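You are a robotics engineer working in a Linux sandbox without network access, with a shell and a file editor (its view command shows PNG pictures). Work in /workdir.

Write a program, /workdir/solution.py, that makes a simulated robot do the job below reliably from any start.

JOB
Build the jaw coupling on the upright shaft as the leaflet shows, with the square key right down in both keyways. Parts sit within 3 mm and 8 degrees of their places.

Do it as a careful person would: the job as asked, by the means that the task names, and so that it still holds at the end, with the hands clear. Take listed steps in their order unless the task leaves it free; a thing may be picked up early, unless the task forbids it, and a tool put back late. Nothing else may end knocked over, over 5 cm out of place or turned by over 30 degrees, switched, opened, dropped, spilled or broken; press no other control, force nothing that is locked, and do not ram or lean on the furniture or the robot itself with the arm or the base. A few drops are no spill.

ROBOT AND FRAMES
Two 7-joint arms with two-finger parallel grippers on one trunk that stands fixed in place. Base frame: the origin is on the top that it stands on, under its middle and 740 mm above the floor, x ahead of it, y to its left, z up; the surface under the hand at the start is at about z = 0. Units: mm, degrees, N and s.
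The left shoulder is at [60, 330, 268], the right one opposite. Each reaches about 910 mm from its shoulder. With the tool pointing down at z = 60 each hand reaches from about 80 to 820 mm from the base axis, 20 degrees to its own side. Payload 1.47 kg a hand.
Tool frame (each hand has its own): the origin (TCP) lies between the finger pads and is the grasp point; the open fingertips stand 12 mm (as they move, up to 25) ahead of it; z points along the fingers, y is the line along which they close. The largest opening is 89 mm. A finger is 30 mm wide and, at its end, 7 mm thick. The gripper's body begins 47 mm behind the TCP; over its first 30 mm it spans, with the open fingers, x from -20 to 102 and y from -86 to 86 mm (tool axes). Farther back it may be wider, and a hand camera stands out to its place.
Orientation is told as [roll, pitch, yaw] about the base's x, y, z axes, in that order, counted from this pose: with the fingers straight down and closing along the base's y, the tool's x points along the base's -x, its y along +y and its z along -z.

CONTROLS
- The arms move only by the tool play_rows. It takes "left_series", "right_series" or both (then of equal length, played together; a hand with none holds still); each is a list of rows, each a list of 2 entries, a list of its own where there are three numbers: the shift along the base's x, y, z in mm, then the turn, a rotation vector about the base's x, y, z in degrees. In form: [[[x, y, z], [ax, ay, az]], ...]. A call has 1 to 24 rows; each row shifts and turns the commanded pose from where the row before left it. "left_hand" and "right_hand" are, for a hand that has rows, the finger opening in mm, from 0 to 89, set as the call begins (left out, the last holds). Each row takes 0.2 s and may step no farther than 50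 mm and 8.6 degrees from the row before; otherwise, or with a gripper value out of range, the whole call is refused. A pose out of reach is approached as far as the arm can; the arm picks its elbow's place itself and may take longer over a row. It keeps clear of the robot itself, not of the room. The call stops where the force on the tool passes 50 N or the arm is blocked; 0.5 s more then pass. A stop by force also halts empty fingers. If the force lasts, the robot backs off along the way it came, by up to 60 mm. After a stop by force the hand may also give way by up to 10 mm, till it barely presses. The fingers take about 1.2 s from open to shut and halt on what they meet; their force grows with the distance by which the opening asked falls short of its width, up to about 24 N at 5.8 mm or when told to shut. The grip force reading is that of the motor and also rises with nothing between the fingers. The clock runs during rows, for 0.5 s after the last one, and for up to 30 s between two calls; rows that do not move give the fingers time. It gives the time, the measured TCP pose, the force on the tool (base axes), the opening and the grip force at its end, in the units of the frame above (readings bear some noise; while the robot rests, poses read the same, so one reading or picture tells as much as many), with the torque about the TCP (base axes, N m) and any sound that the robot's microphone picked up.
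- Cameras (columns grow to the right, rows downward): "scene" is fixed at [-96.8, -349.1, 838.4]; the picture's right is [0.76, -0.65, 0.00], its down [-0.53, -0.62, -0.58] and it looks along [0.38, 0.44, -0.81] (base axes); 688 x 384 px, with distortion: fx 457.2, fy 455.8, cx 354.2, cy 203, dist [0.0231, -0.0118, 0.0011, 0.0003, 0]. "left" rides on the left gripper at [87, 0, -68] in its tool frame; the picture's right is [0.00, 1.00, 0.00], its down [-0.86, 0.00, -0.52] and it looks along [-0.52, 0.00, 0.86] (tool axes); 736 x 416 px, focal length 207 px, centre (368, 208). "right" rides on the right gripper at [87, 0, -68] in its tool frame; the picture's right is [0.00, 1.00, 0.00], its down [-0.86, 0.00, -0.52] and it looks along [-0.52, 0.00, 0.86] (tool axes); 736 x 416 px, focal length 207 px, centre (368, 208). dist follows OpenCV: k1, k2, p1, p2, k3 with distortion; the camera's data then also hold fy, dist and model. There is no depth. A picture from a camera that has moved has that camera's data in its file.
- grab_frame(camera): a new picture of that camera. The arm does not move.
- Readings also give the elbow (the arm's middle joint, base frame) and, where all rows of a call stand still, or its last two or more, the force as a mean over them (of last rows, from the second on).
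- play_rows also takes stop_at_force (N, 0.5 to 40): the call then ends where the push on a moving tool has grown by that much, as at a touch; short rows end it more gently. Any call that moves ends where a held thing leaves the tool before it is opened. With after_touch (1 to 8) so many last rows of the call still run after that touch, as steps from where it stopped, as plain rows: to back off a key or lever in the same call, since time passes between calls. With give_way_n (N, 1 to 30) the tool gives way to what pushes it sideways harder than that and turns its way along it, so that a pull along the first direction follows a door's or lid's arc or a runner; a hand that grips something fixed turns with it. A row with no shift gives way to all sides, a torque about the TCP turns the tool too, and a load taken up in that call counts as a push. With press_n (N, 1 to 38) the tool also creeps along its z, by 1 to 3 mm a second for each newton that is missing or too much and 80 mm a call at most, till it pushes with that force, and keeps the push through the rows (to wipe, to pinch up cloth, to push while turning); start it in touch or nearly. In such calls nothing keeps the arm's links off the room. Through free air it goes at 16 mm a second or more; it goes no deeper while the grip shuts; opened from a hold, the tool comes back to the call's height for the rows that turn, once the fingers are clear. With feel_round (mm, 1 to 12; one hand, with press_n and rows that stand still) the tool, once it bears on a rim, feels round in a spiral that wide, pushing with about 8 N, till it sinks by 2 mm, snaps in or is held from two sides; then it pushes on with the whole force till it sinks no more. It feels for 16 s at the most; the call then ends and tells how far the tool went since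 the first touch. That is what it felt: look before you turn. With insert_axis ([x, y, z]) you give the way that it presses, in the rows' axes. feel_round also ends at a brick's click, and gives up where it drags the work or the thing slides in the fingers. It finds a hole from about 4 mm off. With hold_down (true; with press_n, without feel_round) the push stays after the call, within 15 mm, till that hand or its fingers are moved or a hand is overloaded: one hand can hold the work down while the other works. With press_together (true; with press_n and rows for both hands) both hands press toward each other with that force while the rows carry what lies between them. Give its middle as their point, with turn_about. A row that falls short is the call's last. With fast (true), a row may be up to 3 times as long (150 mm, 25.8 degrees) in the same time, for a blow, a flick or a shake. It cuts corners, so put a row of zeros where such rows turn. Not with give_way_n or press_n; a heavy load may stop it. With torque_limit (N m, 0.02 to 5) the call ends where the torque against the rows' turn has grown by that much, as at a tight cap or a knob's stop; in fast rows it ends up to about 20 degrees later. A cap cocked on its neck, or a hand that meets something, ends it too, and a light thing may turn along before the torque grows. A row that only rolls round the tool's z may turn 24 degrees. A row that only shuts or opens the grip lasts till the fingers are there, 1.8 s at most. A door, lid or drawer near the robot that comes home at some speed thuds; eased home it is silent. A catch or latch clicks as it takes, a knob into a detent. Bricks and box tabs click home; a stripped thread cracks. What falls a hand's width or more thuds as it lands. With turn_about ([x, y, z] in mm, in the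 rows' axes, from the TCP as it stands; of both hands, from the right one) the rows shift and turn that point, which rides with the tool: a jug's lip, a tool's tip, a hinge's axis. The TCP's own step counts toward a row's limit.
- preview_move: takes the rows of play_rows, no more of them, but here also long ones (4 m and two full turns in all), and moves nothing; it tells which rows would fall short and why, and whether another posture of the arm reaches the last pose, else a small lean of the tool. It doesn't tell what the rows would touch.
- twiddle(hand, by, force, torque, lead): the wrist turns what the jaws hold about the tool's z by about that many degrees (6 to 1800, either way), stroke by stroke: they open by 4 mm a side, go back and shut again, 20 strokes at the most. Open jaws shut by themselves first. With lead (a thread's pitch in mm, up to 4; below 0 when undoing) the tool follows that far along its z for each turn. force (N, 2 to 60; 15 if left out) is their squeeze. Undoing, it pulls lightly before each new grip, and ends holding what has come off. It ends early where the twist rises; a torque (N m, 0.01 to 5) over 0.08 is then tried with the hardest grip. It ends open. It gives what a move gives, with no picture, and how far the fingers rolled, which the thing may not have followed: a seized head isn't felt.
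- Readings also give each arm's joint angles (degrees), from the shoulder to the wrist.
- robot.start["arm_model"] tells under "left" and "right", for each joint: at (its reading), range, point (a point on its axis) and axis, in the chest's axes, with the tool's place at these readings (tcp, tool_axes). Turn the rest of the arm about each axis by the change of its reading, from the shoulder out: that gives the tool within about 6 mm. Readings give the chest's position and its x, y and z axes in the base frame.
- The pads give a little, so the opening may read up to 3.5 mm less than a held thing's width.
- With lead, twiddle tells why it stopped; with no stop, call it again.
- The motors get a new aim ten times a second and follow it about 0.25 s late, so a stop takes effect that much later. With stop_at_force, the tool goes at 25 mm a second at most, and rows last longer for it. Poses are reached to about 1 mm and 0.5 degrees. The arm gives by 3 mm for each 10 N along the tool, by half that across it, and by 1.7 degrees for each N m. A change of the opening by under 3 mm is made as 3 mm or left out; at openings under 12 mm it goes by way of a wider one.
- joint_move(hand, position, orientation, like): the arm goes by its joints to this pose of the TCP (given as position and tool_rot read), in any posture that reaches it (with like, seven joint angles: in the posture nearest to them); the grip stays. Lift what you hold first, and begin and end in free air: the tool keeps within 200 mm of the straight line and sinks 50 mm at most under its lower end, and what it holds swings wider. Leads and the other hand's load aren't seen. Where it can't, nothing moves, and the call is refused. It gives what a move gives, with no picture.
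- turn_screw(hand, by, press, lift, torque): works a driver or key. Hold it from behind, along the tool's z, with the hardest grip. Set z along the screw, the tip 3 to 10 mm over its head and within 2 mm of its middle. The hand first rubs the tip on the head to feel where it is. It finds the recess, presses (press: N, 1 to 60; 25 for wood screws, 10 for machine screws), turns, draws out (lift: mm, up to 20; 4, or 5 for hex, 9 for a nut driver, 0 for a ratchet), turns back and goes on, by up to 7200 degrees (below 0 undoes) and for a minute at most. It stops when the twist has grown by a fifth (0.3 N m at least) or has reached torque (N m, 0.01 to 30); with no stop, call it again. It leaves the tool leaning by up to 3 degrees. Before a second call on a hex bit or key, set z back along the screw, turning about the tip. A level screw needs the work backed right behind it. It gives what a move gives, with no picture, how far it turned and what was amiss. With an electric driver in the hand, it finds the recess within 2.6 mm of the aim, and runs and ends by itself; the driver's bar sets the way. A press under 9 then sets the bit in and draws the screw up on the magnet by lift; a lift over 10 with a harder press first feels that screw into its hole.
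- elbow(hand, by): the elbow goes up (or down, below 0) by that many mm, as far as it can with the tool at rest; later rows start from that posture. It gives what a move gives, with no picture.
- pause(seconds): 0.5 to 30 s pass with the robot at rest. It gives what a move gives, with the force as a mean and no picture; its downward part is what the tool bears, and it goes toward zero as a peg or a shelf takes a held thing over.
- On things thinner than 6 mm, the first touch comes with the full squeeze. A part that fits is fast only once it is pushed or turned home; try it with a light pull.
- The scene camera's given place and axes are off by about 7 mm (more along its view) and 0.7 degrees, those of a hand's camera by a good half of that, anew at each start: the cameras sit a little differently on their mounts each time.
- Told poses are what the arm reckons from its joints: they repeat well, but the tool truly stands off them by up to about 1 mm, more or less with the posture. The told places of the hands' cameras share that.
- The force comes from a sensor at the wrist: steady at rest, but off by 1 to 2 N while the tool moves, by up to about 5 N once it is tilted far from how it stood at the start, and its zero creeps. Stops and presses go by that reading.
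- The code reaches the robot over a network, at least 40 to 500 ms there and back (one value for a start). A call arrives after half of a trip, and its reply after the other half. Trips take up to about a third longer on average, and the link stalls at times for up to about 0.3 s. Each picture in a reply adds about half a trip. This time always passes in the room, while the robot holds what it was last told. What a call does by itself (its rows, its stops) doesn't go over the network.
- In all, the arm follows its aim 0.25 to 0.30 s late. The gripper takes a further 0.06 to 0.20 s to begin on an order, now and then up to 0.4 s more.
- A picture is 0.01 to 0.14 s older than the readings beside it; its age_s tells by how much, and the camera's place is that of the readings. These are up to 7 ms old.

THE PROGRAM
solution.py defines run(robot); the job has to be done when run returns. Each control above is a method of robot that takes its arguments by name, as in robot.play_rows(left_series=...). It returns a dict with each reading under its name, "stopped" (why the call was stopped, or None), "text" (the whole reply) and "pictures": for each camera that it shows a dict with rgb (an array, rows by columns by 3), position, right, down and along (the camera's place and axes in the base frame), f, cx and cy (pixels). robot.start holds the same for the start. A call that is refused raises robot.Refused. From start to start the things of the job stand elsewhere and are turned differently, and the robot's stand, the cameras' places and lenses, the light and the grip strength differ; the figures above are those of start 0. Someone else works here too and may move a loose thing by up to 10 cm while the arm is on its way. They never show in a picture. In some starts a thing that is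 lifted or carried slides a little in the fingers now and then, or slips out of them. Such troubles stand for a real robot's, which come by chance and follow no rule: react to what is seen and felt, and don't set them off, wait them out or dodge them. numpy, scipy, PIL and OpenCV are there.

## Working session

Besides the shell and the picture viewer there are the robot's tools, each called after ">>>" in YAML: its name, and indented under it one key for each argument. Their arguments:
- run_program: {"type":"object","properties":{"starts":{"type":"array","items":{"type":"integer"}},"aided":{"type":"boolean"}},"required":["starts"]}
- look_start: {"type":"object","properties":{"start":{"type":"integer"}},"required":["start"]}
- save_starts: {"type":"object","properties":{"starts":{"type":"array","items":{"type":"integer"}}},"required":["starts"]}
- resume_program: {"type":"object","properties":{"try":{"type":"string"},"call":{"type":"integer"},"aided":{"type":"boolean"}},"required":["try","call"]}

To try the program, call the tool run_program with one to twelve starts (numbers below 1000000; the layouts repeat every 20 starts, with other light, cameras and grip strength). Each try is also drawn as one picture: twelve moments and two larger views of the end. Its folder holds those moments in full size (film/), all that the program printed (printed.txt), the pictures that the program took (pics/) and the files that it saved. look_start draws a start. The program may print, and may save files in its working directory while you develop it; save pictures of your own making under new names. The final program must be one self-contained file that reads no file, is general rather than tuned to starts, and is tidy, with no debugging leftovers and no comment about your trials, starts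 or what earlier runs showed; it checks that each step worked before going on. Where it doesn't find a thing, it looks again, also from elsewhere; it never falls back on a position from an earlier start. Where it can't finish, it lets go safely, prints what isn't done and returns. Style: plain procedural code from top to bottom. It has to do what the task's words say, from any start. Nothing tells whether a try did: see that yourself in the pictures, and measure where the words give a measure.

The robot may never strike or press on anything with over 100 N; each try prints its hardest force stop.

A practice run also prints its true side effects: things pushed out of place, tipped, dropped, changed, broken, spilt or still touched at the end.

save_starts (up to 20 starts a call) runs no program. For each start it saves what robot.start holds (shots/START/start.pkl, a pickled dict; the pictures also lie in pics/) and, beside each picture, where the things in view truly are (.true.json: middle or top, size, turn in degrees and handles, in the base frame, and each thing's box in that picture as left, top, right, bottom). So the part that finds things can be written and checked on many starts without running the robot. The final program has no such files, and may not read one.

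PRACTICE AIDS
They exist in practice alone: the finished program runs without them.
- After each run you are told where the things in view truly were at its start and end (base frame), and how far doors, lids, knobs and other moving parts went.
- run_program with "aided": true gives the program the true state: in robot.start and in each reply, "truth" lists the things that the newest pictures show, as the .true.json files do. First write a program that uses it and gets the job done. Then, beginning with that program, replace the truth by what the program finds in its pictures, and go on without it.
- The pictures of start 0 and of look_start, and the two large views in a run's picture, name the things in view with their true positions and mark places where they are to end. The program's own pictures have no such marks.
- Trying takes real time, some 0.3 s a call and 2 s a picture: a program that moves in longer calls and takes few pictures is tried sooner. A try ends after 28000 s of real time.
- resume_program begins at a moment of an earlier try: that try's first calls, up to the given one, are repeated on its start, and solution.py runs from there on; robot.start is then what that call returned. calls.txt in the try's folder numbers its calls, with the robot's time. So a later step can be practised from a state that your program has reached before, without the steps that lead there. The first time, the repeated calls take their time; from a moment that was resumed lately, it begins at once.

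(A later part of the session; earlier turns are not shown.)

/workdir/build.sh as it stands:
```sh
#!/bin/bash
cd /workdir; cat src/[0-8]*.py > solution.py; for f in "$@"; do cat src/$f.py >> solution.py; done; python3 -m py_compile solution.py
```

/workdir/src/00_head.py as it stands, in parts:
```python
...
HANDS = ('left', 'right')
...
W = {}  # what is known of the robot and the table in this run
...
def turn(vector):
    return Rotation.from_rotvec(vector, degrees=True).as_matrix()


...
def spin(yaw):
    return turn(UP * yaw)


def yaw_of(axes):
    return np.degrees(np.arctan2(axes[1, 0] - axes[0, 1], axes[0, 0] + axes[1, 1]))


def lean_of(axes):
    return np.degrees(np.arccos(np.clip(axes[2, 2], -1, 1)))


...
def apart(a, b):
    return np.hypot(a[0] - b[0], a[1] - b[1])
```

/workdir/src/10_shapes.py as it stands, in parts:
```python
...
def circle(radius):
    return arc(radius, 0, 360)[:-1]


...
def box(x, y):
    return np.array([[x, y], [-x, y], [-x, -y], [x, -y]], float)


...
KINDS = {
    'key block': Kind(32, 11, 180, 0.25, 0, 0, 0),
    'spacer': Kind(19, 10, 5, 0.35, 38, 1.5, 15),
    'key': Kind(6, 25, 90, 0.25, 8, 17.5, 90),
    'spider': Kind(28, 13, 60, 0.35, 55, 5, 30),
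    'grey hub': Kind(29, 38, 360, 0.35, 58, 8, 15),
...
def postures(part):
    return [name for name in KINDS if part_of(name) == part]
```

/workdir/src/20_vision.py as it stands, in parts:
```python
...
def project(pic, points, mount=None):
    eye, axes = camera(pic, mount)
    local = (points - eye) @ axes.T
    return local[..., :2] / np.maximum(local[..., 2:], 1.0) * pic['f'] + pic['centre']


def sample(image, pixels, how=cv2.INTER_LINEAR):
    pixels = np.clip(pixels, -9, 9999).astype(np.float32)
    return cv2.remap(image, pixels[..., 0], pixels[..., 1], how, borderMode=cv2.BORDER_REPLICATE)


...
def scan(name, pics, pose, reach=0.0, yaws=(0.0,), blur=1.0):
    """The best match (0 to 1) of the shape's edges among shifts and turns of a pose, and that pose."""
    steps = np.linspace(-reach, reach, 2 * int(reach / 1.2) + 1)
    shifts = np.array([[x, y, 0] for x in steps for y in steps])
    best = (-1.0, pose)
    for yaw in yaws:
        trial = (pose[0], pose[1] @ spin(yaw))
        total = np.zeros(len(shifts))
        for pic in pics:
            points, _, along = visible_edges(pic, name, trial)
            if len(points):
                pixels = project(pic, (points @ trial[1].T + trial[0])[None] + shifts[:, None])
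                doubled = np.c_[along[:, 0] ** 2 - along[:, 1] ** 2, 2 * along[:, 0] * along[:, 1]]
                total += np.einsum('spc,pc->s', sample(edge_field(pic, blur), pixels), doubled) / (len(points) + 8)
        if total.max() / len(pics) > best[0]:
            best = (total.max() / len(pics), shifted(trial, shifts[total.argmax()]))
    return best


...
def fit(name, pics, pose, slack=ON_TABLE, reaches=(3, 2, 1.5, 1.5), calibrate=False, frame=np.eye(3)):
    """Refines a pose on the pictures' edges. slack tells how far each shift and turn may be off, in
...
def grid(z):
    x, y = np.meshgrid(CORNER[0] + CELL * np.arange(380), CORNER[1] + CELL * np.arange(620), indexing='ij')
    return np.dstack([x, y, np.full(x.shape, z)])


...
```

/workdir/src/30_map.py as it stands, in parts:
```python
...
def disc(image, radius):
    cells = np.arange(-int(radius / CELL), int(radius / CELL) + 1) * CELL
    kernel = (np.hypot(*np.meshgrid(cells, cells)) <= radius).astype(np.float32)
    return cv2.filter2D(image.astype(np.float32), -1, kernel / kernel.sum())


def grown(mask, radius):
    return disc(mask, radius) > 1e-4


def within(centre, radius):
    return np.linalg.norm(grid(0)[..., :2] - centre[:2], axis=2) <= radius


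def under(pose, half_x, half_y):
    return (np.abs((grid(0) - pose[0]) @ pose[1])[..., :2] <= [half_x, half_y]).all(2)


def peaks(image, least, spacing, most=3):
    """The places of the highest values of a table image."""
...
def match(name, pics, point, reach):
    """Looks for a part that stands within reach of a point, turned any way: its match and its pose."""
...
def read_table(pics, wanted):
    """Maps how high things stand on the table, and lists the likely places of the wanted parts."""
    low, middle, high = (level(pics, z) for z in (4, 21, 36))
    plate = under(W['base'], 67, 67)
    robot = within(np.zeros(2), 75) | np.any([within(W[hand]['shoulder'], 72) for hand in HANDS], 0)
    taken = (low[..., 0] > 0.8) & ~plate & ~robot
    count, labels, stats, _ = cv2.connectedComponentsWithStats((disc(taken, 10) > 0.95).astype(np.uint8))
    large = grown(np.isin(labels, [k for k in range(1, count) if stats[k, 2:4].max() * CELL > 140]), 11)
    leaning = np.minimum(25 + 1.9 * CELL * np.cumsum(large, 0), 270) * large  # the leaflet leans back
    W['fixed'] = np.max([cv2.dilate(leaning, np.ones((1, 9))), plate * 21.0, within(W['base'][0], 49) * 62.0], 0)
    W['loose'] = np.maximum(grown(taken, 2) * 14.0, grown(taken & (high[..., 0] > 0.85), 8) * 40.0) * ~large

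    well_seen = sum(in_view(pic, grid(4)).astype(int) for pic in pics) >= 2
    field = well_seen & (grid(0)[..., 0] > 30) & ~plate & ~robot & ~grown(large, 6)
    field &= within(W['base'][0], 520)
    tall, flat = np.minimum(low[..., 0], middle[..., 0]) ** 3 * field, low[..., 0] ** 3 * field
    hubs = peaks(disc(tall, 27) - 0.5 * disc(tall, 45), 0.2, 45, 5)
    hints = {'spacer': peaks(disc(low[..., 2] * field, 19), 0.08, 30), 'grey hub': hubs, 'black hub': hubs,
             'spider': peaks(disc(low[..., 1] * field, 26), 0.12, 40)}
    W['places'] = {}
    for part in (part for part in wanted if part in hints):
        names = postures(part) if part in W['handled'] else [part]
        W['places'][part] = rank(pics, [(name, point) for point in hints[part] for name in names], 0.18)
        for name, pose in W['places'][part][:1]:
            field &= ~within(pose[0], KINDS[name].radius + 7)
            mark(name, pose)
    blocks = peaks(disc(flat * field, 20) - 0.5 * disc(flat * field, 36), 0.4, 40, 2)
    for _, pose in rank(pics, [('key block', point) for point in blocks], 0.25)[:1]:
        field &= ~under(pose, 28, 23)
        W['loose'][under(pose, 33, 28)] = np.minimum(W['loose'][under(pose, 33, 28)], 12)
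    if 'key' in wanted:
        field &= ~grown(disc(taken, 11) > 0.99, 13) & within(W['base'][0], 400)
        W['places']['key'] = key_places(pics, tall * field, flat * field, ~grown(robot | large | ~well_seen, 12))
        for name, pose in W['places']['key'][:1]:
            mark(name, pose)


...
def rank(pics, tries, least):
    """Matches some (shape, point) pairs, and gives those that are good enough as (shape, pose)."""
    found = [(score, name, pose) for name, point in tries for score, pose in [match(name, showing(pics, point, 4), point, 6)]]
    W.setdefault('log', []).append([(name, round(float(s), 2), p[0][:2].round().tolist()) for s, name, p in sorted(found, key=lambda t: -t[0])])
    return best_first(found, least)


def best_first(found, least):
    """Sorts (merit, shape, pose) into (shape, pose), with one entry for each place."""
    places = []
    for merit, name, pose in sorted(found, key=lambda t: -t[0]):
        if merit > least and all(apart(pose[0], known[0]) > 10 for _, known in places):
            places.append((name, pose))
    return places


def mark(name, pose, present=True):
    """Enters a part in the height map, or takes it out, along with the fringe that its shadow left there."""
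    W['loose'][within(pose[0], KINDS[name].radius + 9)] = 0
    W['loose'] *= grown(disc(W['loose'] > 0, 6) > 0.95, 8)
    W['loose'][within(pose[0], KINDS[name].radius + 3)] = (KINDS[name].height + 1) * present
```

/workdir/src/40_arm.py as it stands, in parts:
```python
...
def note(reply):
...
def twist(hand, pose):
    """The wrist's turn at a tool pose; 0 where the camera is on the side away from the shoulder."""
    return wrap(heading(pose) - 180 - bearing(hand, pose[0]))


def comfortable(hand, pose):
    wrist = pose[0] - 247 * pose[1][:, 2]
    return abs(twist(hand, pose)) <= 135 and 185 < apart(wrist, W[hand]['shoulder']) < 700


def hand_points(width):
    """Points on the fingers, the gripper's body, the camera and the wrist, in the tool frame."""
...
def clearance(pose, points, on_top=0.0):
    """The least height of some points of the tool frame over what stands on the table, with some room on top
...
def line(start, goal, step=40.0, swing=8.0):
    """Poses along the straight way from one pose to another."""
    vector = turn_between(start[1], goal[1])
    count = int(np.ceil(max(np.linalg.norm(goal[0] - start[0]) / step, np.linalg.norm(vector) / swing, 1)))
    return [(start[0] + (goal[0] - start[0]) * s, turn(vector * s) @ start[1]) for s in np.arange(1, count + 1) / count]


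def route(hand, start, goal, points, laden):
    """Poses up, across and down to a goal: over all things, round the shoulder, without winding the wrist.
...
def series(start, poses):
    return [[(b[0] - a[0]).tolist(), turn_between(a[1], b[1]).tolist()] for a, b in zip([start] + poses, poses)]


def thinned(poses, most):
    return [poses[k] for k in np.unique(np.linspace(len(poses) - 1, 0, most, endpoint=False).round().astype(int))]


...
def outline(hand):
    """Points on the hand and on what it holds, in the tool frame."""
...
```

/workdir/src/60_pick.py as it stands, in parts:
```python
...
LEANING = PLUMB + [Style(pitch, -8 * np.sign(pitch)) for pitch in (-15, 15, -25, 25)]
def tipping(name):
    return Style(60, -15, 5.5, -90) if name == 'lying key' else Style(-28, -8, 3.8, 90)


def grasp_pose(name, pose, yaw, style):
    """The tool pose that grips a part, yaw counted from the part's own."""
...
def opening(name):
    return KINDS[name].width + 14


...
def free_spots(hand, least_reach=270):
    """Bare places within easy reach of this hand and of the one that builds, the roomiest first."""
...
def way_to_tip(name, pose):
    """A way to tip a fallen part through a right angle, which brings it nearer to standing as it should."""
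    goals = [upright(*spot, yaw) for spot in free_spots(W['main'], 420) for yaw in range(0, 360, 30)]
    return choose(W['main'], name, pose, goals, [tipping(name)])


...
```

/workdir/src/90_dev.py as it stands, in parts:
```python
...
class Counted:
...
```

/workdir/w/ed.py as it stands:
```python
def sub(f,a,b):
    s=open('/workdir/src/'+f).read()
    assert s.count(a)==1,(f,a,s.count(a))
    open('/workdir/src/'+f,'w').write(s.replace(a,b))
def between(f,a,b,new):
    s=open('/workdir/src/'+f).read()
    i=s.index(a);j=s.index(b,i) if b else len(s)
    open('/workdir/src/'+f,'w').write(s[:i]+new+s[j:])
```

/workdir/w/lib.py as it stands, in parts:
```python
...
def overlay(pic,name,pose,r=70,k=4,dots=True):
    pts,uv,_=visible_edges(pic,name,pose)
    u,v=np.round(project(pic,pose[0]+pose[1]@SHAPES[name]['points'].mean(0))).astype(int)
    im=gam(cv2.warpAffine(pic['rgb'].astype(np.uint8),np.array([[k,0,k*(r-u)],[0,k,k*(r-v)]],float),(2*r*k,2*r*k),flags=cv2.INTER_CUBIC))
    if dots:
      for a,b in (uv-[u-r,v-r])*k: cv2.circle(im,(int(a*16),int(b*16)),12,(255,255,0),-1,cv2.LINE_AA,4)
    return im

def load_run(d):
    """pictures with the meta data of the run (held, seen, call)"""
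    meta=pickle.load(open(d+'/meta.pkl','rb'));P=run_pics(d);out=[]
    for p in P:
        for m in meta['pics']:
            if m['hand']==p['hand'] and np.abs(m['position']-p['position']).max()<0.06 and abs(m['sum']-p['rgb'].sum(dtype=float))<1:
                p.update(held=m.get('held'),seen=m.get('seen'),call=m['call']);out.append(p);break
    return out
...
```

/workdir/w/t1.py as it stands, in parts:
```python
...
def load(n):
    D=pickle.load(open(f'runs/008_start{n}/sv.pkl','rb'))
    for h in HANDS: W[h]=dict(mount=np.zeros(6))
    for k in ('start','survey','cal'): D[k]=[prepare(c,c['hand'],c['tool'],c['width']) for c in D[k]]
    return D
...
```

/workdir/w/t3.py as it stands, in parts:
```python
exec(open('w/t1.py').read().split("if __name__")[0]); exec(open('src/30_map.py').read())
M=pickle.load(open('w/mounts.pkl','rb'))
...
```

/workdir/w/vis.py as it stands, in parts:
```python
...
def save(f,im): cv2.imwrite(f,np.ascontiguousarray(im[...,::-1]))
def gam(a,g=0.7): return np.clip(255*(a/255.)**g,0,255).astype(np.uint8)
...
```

View /workdir/runs/018_start101/film.png

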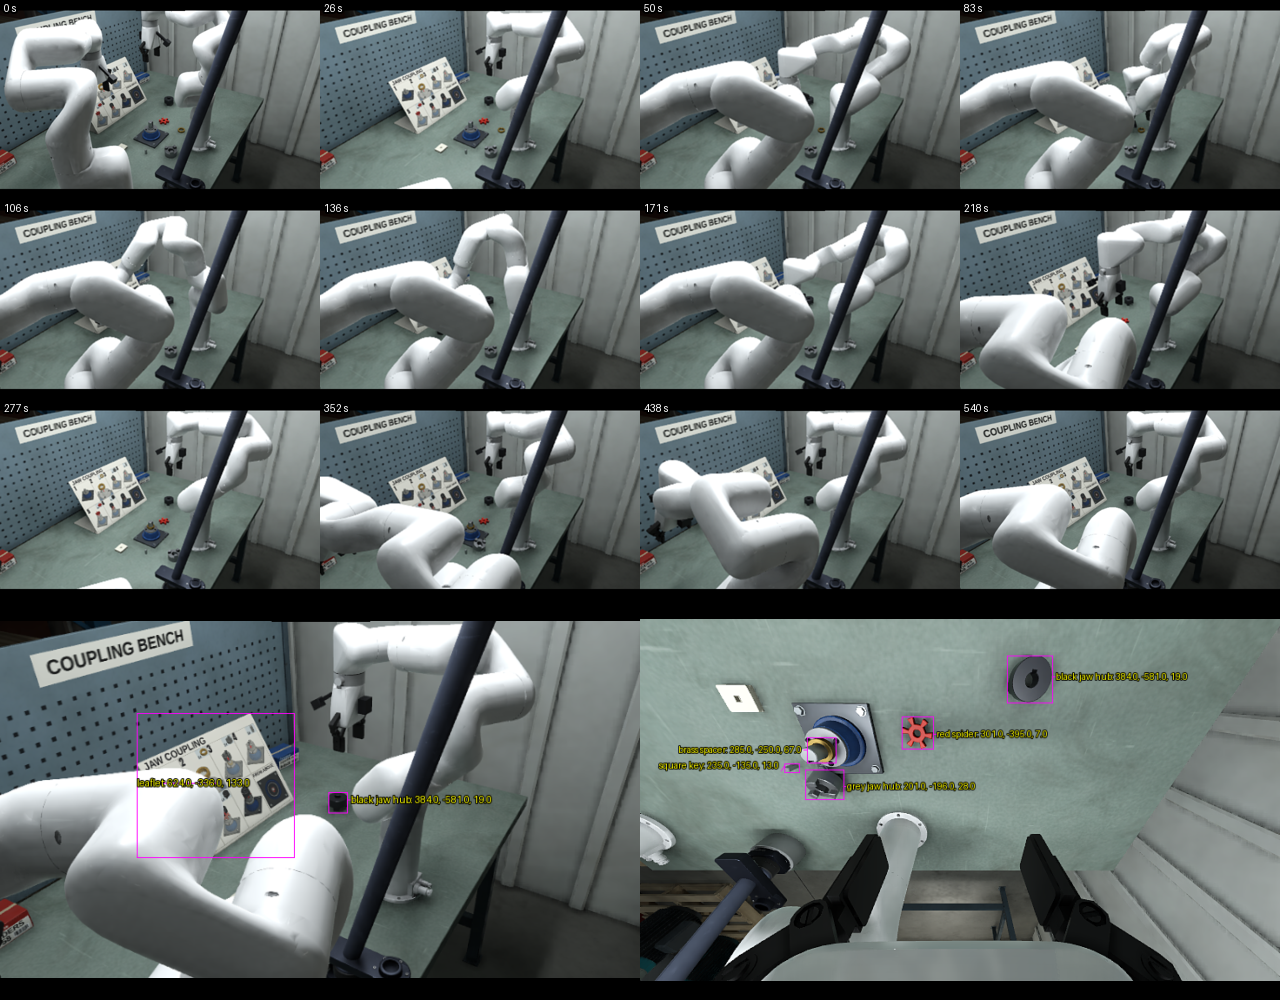

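```bash
cd /workdir && tail -4 runs/018_start97/log.txt; cat w/m1.py; cat > w/c3.py <<'E'
exec(open('w/lib.py').read())
d='runs/'+sys.argv[1]
W.update(pickle.load(open(d+'/W.pkl','rb')))
name,pose=W['places'][sys.argv[2]][0];print(name,pose[0],yaw_of(pose[1]),W['base'][0],W['main'])
for h in HANDS:
  for style in [tipping(name)]+LEANING:
    out=[]
    for yaw in range(0,360,KINDS[name].step):
        g=grasp_pose(name,pose,yaw,style)
        out.append((yaw,round(twist(h,g)),comfortable(h,g),[round(clearance(g,hand_points(w)),1) for w in (KINDS[name].width,opening(name)+3)]))
    print(h,tuple(style),out)
print(free_spots(W['main'],420))
E
python3 w/c3.py 018_start97 key; python3 w/m1.py 018_start97 015_start97
```

```text
150 down 72.9 (-1.8,-3.0,6.5) (0.2,-0.1)
160 shaft grey hub 0.56 (-0.7,0.2,-1.2) 1.4
160 seated True (-0.8,0.4) -0.63
168 find lying key 0.61 (254,13) -167.3
exec(open('w/lib.py').read())
ims=[]
for d in sys.argv[1:]:
    W.update(pickle.load(open(f'runs/{d}/W.pkl','rb')))
    im=cv2.applyColorMap((np.sqrt(np.maximum(W['fixed'],W['loose'])/270)*255).astype(np.uint8)[::-1,::-1],cv2.COLORMAP_TURBO)[...,::-1]
    ims.append(cv2.resize(im,None,fx=1.3,fy=1.3,interpolation=cv2.INTER_NEAREST))
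save('w/a.png',mosaic(ims,2))
lying key [253.82  12.5    0.  ] -167.26751761800196 [334.8   -0.02   0.  ] right
left (60, -15, 5.5, -90) [(0, 74, True, [1.3, 1.2]), (180, -111, True, [-109.7, -109.8])]
left (0, 0, 0, 0) [(0, 71, True, [-57.1, -57.1]), (180, -109, True, [-31.1, -31.1])]
left (-15, 8, 0, 0) [(0, 72, True, [-78.7, -78.7]), (180, -109, True, [-14.5, -14.7])]
left (15, -8, 0, 0) [(0, 71, True, [-33.1, -33.1]), (180, -108, True, [-46.3, -46.3])]
left (-25, 8, 0, 0) [(0, 71, True, [-95.3, -95.3]), (180, -108, True, [-11.2, -11.4])]
left (25, -8, 0, 0) [(0, 72, True, [-20.9, -20.9]), (180, -109, True, [-74.2, -74.2])]
right (60, -15, 5.5, -90) [(0, -50, True, [1.3, 1.2]), (180, 134, True, [-109.7, -109.8])]
right (0, 0, 0, 0) [(0, -48, True, [-57.1, -57.1]), (180, 132, True, [-31.1, -31.1])]
right (-15, 8, 0, 0) [(0, -48, True, [-78.7, -78.7]), (180, 132, True, [-14.5, -14.7])]
right (15, -8, 0, 0) [(0, -48, True, [-33.1, -33.1]), (180, 132, True, [-46.3, -46.3])]
right (-25, 8, 0, 0) [(0, -47, True, [-95.3, -95.3]), (180, 132, True, [-11.2, -11.4])]
right (25, -8, 0, 0) [(0, -48, True, [-20.9, -20.9]), (180, 133, True, [-74.2, -74.2])]
[array([490.,   0.,   0.]), array([292., 156.,   0.]), array([490., -56.,   0.]), array([182.,  74.,   0.]), array([238., 142.,   0.]), array([184., 130.,   0.])]
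```

View /workdir/w/a.png

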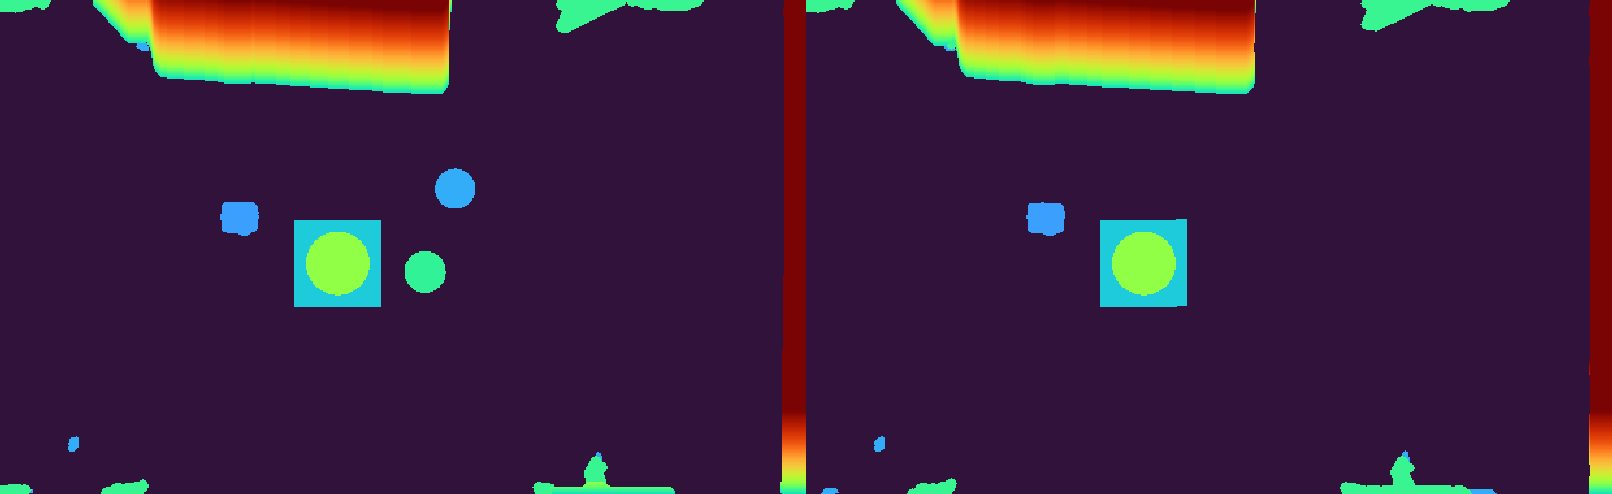

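```bash
cd /workdir && cat > src/x0.py <<'E'
def resume_state(robot, folder, call=None):
    import pickle
    old = pickle.load(open('/workdir/runs/%s/W.pkl' % folder, 'rb')); meta = pickle.load(open('/workdir/runs/%s/meta.pkl' % folder, 'rb'))
    W.clear(); W.update(old); W['robot'] = Counted(robot); W['calls'] = 0
    note(W['robot'].pause(seconds=0.5))
    for h in HANDS: W[h]['aim'] = W[h]['tool']; W[h]['held'] = None; W[h]['parked'] = False
    if call:
        m = [m for m in meta['pics'] if m['call'] <= call][-1]
        h = m['hand']; W[h]['held'] = m['held']; W[h]['seen'] = m['seen']
        return h
E
cat > src/x5.py <<'E'
def can_go(hand, goal, then=()):
    poses = thinned(route(hand, W[hand]['aim'], goal, outline(hand), False), 12) + list(then)
    reply = W['robot'].preview_move(**{hand + '_series': series(W[hand]['aim'], poses)})
    print(len(poses), poses[-1][0], round(twist(hand, poses[-1])), reply['text'][:700])
    return 'fall short' not in reply['text']
def run(robot):
    resume_state(robot, '018_start97'); W['top'] = 110
    name, pose = W['places']['key'][0]
    print(way_to_tip(name, pose))
E
./build.sh 90_dev x0 x5
```

```text
(no output)
```

>>> resume_program:
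  try: "018_start97"
  call: 168

```text
start 97: the program ran to its end; ended at 248 s after 5 calls; force stops 0; side effects: none; picture: runs/019_start97/film.png
truly, at the start (base frame, mm): brass spacer middle [265.0, 153.0, 5.0], turned 8.0 degrees; grey jaw hub middle [145.0, 88.0, 19.0], turned 56.0 degrees; square key middle [254.0, 12.0, 4.0], turned 102.0 degrees; red spider middle [449.0, -180.0, 7.0], turned -80.0 degrees; black jaw hub middle [321.0, -134.0, 19.0], turned -35.0 degrees; key block middle [405.0, 150.0, 6.0], turned -90.0 degrees; leaflet middle [706.0, 50.0, 133.0], turned -94.0 degrees
truly, at the end (base frame, mm): brass spacer middle [335.0, 0.0, 67.0], turned -17.0 degrees; grey jaw hub middle [335.0, 0.0, 91.0], turned -90.0 degrees; square key middle [254.0, 12.0, 4.0], turned 102.0 degrees; red spider middle [449.0, -180.0, 7.0], turned -80.0 degrees; black jaw hub middle [321.0, -134.0, 19.0], turned -35.0 degrees; key block middle [405.0, 150.0, 6.0], turned -90.0 degrees
21 [303.3 175.6  31.8] -4 right hand would fall short: row 10 (row 10: the arm would meet the robot's body; short by 33.0 mm and 0.0 degrees; another posture of the arm reaches the last pose)
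21 [249.3 161.6  31.8] -9 right hand would fall short: row 10 (row 10: the arm would meet the robot's body; short by 33.0 mm and 0.0 degrees; another posture of the arm reaches the last pose)
None
```

```bash
cd /workdir && cat > w/b2.py <<'E'
exec(open('w/lib.py').read())
P=load_run('runs/018_start101');C=[p for p in P if p['tag'][0]=='look_from']
ims=[]
for p,z in ((C[1],12),(C[1],17),(C[3],12)):
    u,v=np.meshgrid(np.arange(-80,80,.25),np.arange(-80,80,.25));pts=np.dstack([u,v,np.full(u.shape,z)])@W['base'][1].T+W['base'][0]
    im=gam(np.clip(sample(p['rgb'],project(p,pts),cv2.INTER_CUBIC),0,255).astype(np.uint8))
    for k in range(0,640,40): cv2.line(im,(k,0),(k,12),(255,255,0));cv2.line(im,(0,k),(12,k),(255,255,0))
    for a in (-50,50):
        for b in (-50,50): cv2.circle(im,(320+4*a,320+4*b),40,(255,0,0))
    ims.append(im)
save('w/a.png',mosaic(ims,3))
E
python3 w/b2.py; python3 - <<'E'
import pickle
for d in ('018_start101','018_start104'):
    W=pickle.load(open(f'/workdir/runs/{d}/W.pkl','rb'))
    for l in W['log'][1:24]: print(str(l).replace("'",'')[:230])
    print()
E
```

```text
[(spacer, 0.66, [182.0, -376.0]), (spacer, 0.05, [149.0, -389.0]), (spacer, 0.02, [172.0, -409.0])]
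[(grey hub, 0.46, [135.0, -192.0]), (grey hub, 0.22, [385.0, -582.0]), (grey hub, 0.16, [303.0, -399.0]), (grey hub, 0.13, [349.0, -105.0]), (grey hub, 0.12, [185.0, -376.0])]
[(spider, 0.52, [302.0, -395.0]), (spider, 0.08, [342.0, -403.0]), (spider, 0.05, [323.0, -432.0])]
[(black hub, 0.54, [385.0, -583.0]), (black hub, 0.22, [303.0, -393.0]), (black hub, 0.21, [139.0, -190.0]), (black hub, 0.17, [349.0, -102.0]), (black hub, 0.16, [176.0, -369.0])]
[(key block, 0.62, [356.0, -100.0])]
[(key, 0.35, [235.0, -135.0]), (lying key, 0.16, [234.0, -140.0]), (lying key, 0.04, [389.0, -631.0]), (lying key, 0.01, [102.0, -188.0]), (lying key, -0.04, [118.0, -220.0])]
[(grey hub, 0.39, [57.0, -173.0]), (grey hub, 0.26, [385.0, -595.0]), (grey hub, 0.14, [349.0, -96.0]), (grey hub, 0.14, [302.0, -398.0]), (grey hub, 0.12, [388.0, -555.0])]
[(spider, 0.45, [302.0, -395.0]), (spider, 0.07, [318.0, -372.0]), (spider, 0.07, [342.0, -401.0])]
[(black hub, 0.58, [385.0, -583.0]), (black hub, 0.26, [384.0, -561.0]), (black hub, 0.19, [62.0, -169.0]), (black hub, 0.17, [305.0, -395.0]), (black hub, 0.16, [349.0, -103.0])]
[(key block, 0.58, [356.0, -100.0]), (key block, 0.15, [377.0, -620.0])]
[(key, 0.24, [235.0, -135.0]), (lying key, 0.2, [234.0, -140.0]), (lying key, 0.03, [292.0, -425.0]), (lying key, -0.01, [48.0, -204.0])]
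[(lying grey hub, 0.44, [386.0, -565.0]), (grey hub, 0.43, [109.0, -180.0]), (lying grey hub, 0.35, [386.0, -592.0]), (upturned grey hub, 0.35, [386.0, -588.0]), (grey hub, 0.25, [386.0, -595.0]), (upturned grey hub, 0.23, [386.0,
[(spider, 0.44, [302.0, -395.0]), (spider, 0.06, [296.0, -368.0]), (spider, 0.06, [265.0, -407.0])]
[(black hub, 0.58, [385.0, -583.0]), (black hub, 0.26, [384.0, -562.0]), (black hub, 0.21, [114.0, -179.0]), (black hub, 0.18, [348.0, -103.0]), (black hub, 0.17, [305.0, -395.0])]
[(key block, 0.57, [356.0, -100.0]), (key block, 0.15, [106.0, -178.0])]
[(key, 0.31, [235.0, -135.0]), (lying key, 0.2, [234.0, -140.0]), (lying key, 0.04, [81.0, -167.0]), (key, 0.04, [83.0, -164.0]), (lying key, 0.02, [290.0, -427.0]), (lying key, -0.04, [88.0, -203.0])]
[(lying grey hub, 0.45, [387.0, -563.0]), (lying grey hub, 0.35, [386.0, -591.0]), (upturned grey hub, 0.33, [385.0, -588.0]), (grey hub, 0.24, [385.0, -595.0]), (upturned grey hub, 0.23, [385.0, -563.0]), (lying grey hub, 0.22, [
[(spider, 0.44, [302.0, -395.0]), (spider, 0.07, [318.0, -373.0]), (spider, 0.06, [342.0, -403.0])]
[(black hub, 0.57, [385.0, -582.0]), (black hub, 0.25, [385.0, -561.0]), (black hub, 0.21, [201.0, -196.0]), (black hub, 0.17, [349.0, -103.0]), (black hub, 0.16, [305.0, -395.0])]
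[(key block, 0.57, [356.0, -100.0]), (key block, 0.11, [200.0, -182.0])]
[(key, 0.31, [236.0, -135.0]), (lying key, 0.2, [234.0, -140.0]), (lying key, 0.17, [228.0, -176.0]), (key, 0.05, [228.0, -173.0]), (lying key, 0.04, [292.0, -425.0]), (lying key, 0.01, [210.0, -230.0])]
[(upturned grey hub, 0.51, [385.0, -583.0]), (lying grey hub, 0.37, [386.0, -580.0]), (grey hub, 0.24, [385.0, -583.0]), (lying grey hub, 0.21, [206.0, -191.0]), (upturned grey hub, 0.2, [204.0, -195.0]), (lying grey hub, 0.2, [36
[(spider, 0.54, [303.0, -396.0]), (spider, 0.06, [316.0, -433.0]), (spider, 0.04, [284.0, -426.0])]

[(spacer, 0.76, [285.0, 123.0]), (spacer, 0.08, [290.0, 87.0]), (spacer, 0.04, [277.0, 159.0])]
[(grey hub, 0.49, [211.0, 145.0]), (grey hub, 0.27, [472.0, -231.0]), (grey hub, 0.23, [284.0, 123.0]), (grey hub, 0.17, [184.0, -146.0]), (grey hub, 0.12, [412.0, 154.0])]
[(spider, 0.49, [179.0, -150.0]), (spider, 0.05, [181.0, -108.0])]
[(black hub, 0.59, [471.0, -230.0]), (black hub, 0.32, [211.0, 145.0]), (black hub, 0.23, [182.0, -150.0]), (black hub, 0.21, [282.0, 123.0]), (black hub, 0.17, [414.0, 150.0])]
[(key block, 0.65, [405.0, 151.0])]
[(key, 0.21, [491.0, 220.0]), (lying key, 0.19, [363.0, 69.0]), (lying key, 0.16, [372.0, 69.0]), (lying key, 0.15, [492.0, 227.0]), (lying key, 0.09, [322.0, 66.0])]
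[(grey hub, 0.44, [221.0, 223.0]), (grey hub, 0.28, [472.0, -231.0]), (grey hub, 0.13, [413.0, 146.0]), (grey hub, 0.11, [184.0, -149.0])]
[(spider, 0.44, [179.0, -150.0]), (spider, 0.05, [188.0, -108.0]), (spider, 0.04, [222.0, -153.0])]
[(black hub, 0.57, [471.0, -231.0]), (black hub, 0.29, [221.0, 221.0]), (black hub, 0.16, [181.0, -149.0]), (black hub, 0.16, [413.0, 154.0])]
[(key block, 0.57, [405.0, 152.0])]
[(lying key, 0.28, [371.0, 69.0]), (key, 0.28, [491.0, 221.0]), (lying key, 0.27, [372.0, 69.0]), (lying key, 0.23, [349.0, 69.0]), (lying key, 0.22, [493.0, 226.0]), (key, 0.03, [403.0, 7.0]), (key, -0.01, [343.0, 63.0])]
[(black hub, 0.57, [420.0, -144.0]), (lying black hub, 0.35, [419.0, -142.0]), (upturned black hub, 0.25, [421.0, -145.0]), (black hub, 0.17, [413.0, 154.0]), (lying black hub, 0.17, [398.0, 159.0]), (upturned black hub, 0.12, [41
[(key block, 0.56, [405.0, 152.0])]
[(black hub, 0.58, [398.0, -111.0]), (lying black hub, 0.35, [398.0, -105.0]), (upturned black hub, 0.25, [398.0, -112.0]), (lying black hub, 0.16, [398.0, 159.0]), (black hub, 0.15, [413.0, 149.0]), (upturned black hub, 0.12, [41
[(key block, 0.56, [405.0, 151.0])]
```

View /workdir/w/a.png

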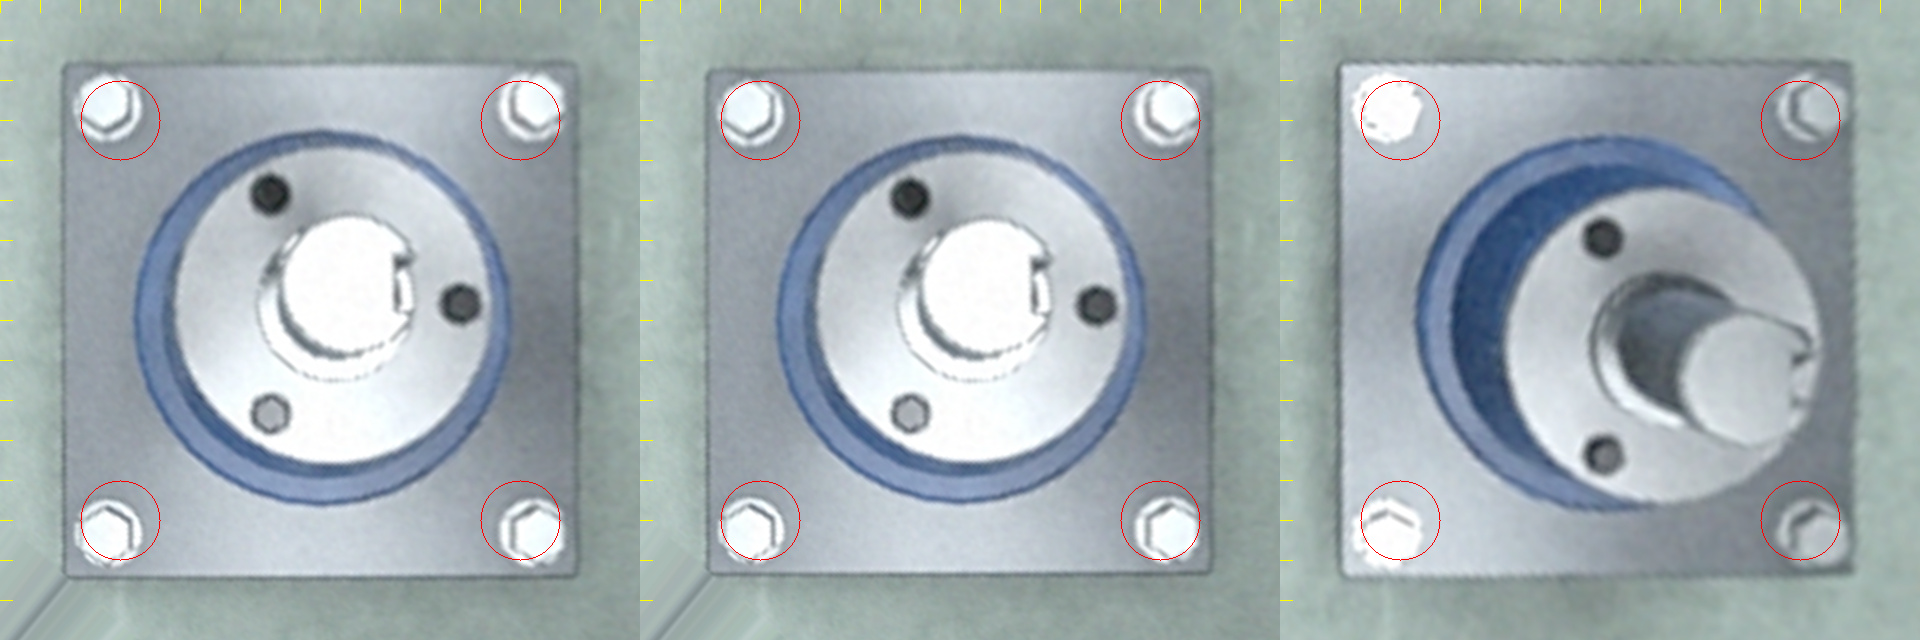

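```bash
cd /workdir && cp -r src w/src_018 && grep -h " find " runs/01[358]_start*/log.txt | awk '{n=$3; if ($4!~/^[0-9-]/) n=n" "$4; if ($5!~/^[0-9(-]/) n=n" "$5; s[n]=s[n]" "$(NF-2)} END{for(k in s) print k":"s[k]}' | while read l; do echo "${l%%:*}: $(echo ${l#*:} | tr ' ' '\n' | sort -n | tr '\n' ' ')"; done; python3 - <<'E'
exec(open('/workdir/w/ed.py').read())
# ---- scan step grows with the reach for large parts
sub('20_vision.py',"""    steps = np.linspace(-reach, reach, 2 * int(reach / 1.2) + 1)
""","""    steps = np.linspace(-reach, reach, 2 * int(reach / max(1.2, 0.9 * blur)) + 1)
""")
# ---- map
sub('30_map.py',"""    W['fixed'] = np.max([cv2.dilate(leaning, np.ones((1, 9))), plate * 21.0, within(W['base'][0], 49) * 62.0], 0)
""","""    bolts = [within(W['base'][0] + W['base'][1][:, :2] @ corner, 11) * 21.0 for corner in box(52, 52)]
    housing = [within(W['base'][0], radius) * top for radius, top in ((49, 18.0), (43, 62.0))]
    W['fixed'] = np.max([cv2.dilate(leaning, np.ones((1, 9))), under(W['base'], 66, 66) * 12.5, *bolts, *housing], 0)
""")
between('30_map.py',"    field = well_seen & (grid(0)","    blocks = peaks(","""    near = well_seen & (grid(0)[..., 0] > 30) & ~robot & ~grown(large, 6) & within(W['base'][0], 520)
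    field = near & ~plate
    tall, flat = np.minimum(low[..., 0], middle[..., 0]) ** 3 * field, low[..., 0] ** 3 * field
    hubs = peaks(disc(tall, 27) - 0.5 * disc(tall, 45), 0.12, 45, 6)
    tints = np.maximum(low, middle) * near[..., None]
    hints = {'spacer': peaks(disc(tints[..., 2], 19), 0.06, 45), 'grey hub': hubs, 'black hub': hubs,
             'spider': peaks(disc(tints[..., 1], 26), 0.08, 55)}
    W['places'] = {}
    for part in (part for part in wanted if part in hints):
        names = postures(part) if part in W['handled'] else [part]
        W['places'][part] = rank(pics, [(name, point) for point in hints[part] for name in names], 0)
        for name, pose in W['places'][part][:1]:
            field &= ~within(pose[0], KINDS[name].radius + 7)
            mark(name, pose)
""")
sub('30_map.py',"""        W['loose'][under(pose, 33, 28)] = np.minimum(W['loose'][under(pose, 33, 28)], 12)
""","""        W['loose'][under(pose, 33, 28)] = np.minimum(W['loose'][under(pose, 33, 28)], 12)
        W['fixed'] = np.maximum(W['fixed'], under(pose, 27, 22) * 12.0)
""")
sub('30_map.py',"all(apart(pose[0], known[0]) > 10 for _, known in places)","all(apart(pose[0], known[0]) > 1.5 * KINDS[name].radius for _, known in places)")
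E
cat > w/new_find.txt <<'E'
def match_fallen(name, pics, point):
    """Looks for a part that leans on something or lies on top of it near a point: its match and its pose."""
    kind = KINDS[name]
    tries = []
    for tilt in (0, 12, 24, 38, 55):
        for way in range(0, 360, 45 if tilt else 360):
            axes = turn(spin(way)[:, 0] * tilt)
            for floor in (0, 12):
                foot = np.r_[point[:2] - axes[:2, 2] * kind.height / 2, floor + kind.radius * np.sin(np.radians(tilt))]
                tries.append(scan(name, pics, (foot, axes), 16, np.arange(0, 180 if kind.period == 180 else min(kind.period, 120), 24), 2.0))
    found = []
    for _, pose in sorted(tries, key=lambda t: -t[0])[:5]:
        pose = fit(name, pics, pose, [20] * 6, (4, 3, 3))
        pose = fit(name, pics, scan(name, pics, pose, 1.2, np.arange(0, kind.period, 5.0))[1], [20] * 6)
        found.append((scan(name, pics, pose)[0], pose))
    return max(found, key=lambda t: t[0])
E
cat > w/f1.py <<'E'
exec(open('w/lib.py').read());exec(open('w/new_find.txt').read())
P=load_run('runs/018_start101');pics=[p for p in P if 336<=p['call']<=344 and p['tag'][0]=='look_at'];print([p['call'] for p in pics])
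ims=[]
for name in postures('grey hub'):
    t=time.time();s,pose=match_fallen(name,pics,np.array([204,-190,0.]));print(name,match(name,pics,np.array([204,-190,0.]),12)[0],s,pose[0],lean_of(pose[1]),pose[0]+pose[1][:,2]*19,time.time()-t)
    ims+=[overlay(p,name,pose,60,4) for p in pics]
save('w/a.png',mosaic(ims[0::2]+ims[1::2],3))
E
python3 w/f1.py
```

```text
spider: 0.69 0.74 0.76 0.76 0.76 0.76 0.76 0.76 0.76 0.77 0.77 0.77 0.77 0.78 0.78 0.79 0.79 
spacer: 0.03 0.65 0.65 0.71 0.72 0.72 0.72 0.73 0.74 0.74 0.74 0.74 0.74 0.75 0.75 0.75 0.75 0.76 0.76 0.76 0.76 0.76 0.77 0.79 0.79 0.80 0.80 0.80 
key: 0.43 0.43 0.43 0.44 0.44 0.45 0.47 0.48 0.49 0.50 0.50 0.52 0.54 0.54 0.56 0.56 0.56 0.57 0.57 
grey hub: 0.10 0.11 0.13 0.45 0.47 0.48 0.49 0.49 0.50 0.51 0.52 0.52 0.52 0.53 0.53 0.53 0.53 0.53 0.53 0.53 0.54 0.54 0.54 0.54 0.55 0.55 0.55 0.55 0.55 0.56 0.56 0.56 0.56 0.57 0.58 
lying grey hub: 0.02 0.03 0.09 0.20 0.21 0.22 0.22 
upturned grey hub: 0.09 0.25 
upturned black hub: 0.10 0.54 
black hub: 0.02 0.03 0.06 0.28 0.29 0.29 0.29 0.29 0.29 0.30 0.30 0.30 0.30 0.30 0.30 0.30 0.31 0.31 0.52 0.52 0.52 0.53 0.53 0.54 0.54 0.54 0.54 0.55 0.55 0.56 0.56 0.56 0.57 0.57 0.57 0.57 0.57 0.58 0.58 0.58 0.59 0.59 0.59 0.60 0.60 0.60 0.61 
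lying key: 0.21 0.61 0.65 
lying black hub: 0.04 0.11 0.57 
[340, 344]
grey hub 0.19866522932040964 0.4709485103188044 [ 208.76 -195.85   10.17] 20.705575030354485 [ 202.04 -195.76   27.94] 5.03444242477417
upturned grey hub 0.25163963350050395 0.2618423545510615 [ 198.19 -206.8     2.28] 17.997467018927566 [ 198.62 -200.94   20.35] 4.299708843231201
lying grey hub 0.19695594625249363 0.19038461466082868 [ 238.63 -189.12   37.33] 56.83949740481002 [ 227.29 -200.26   47.72] 2.577461004257202
```

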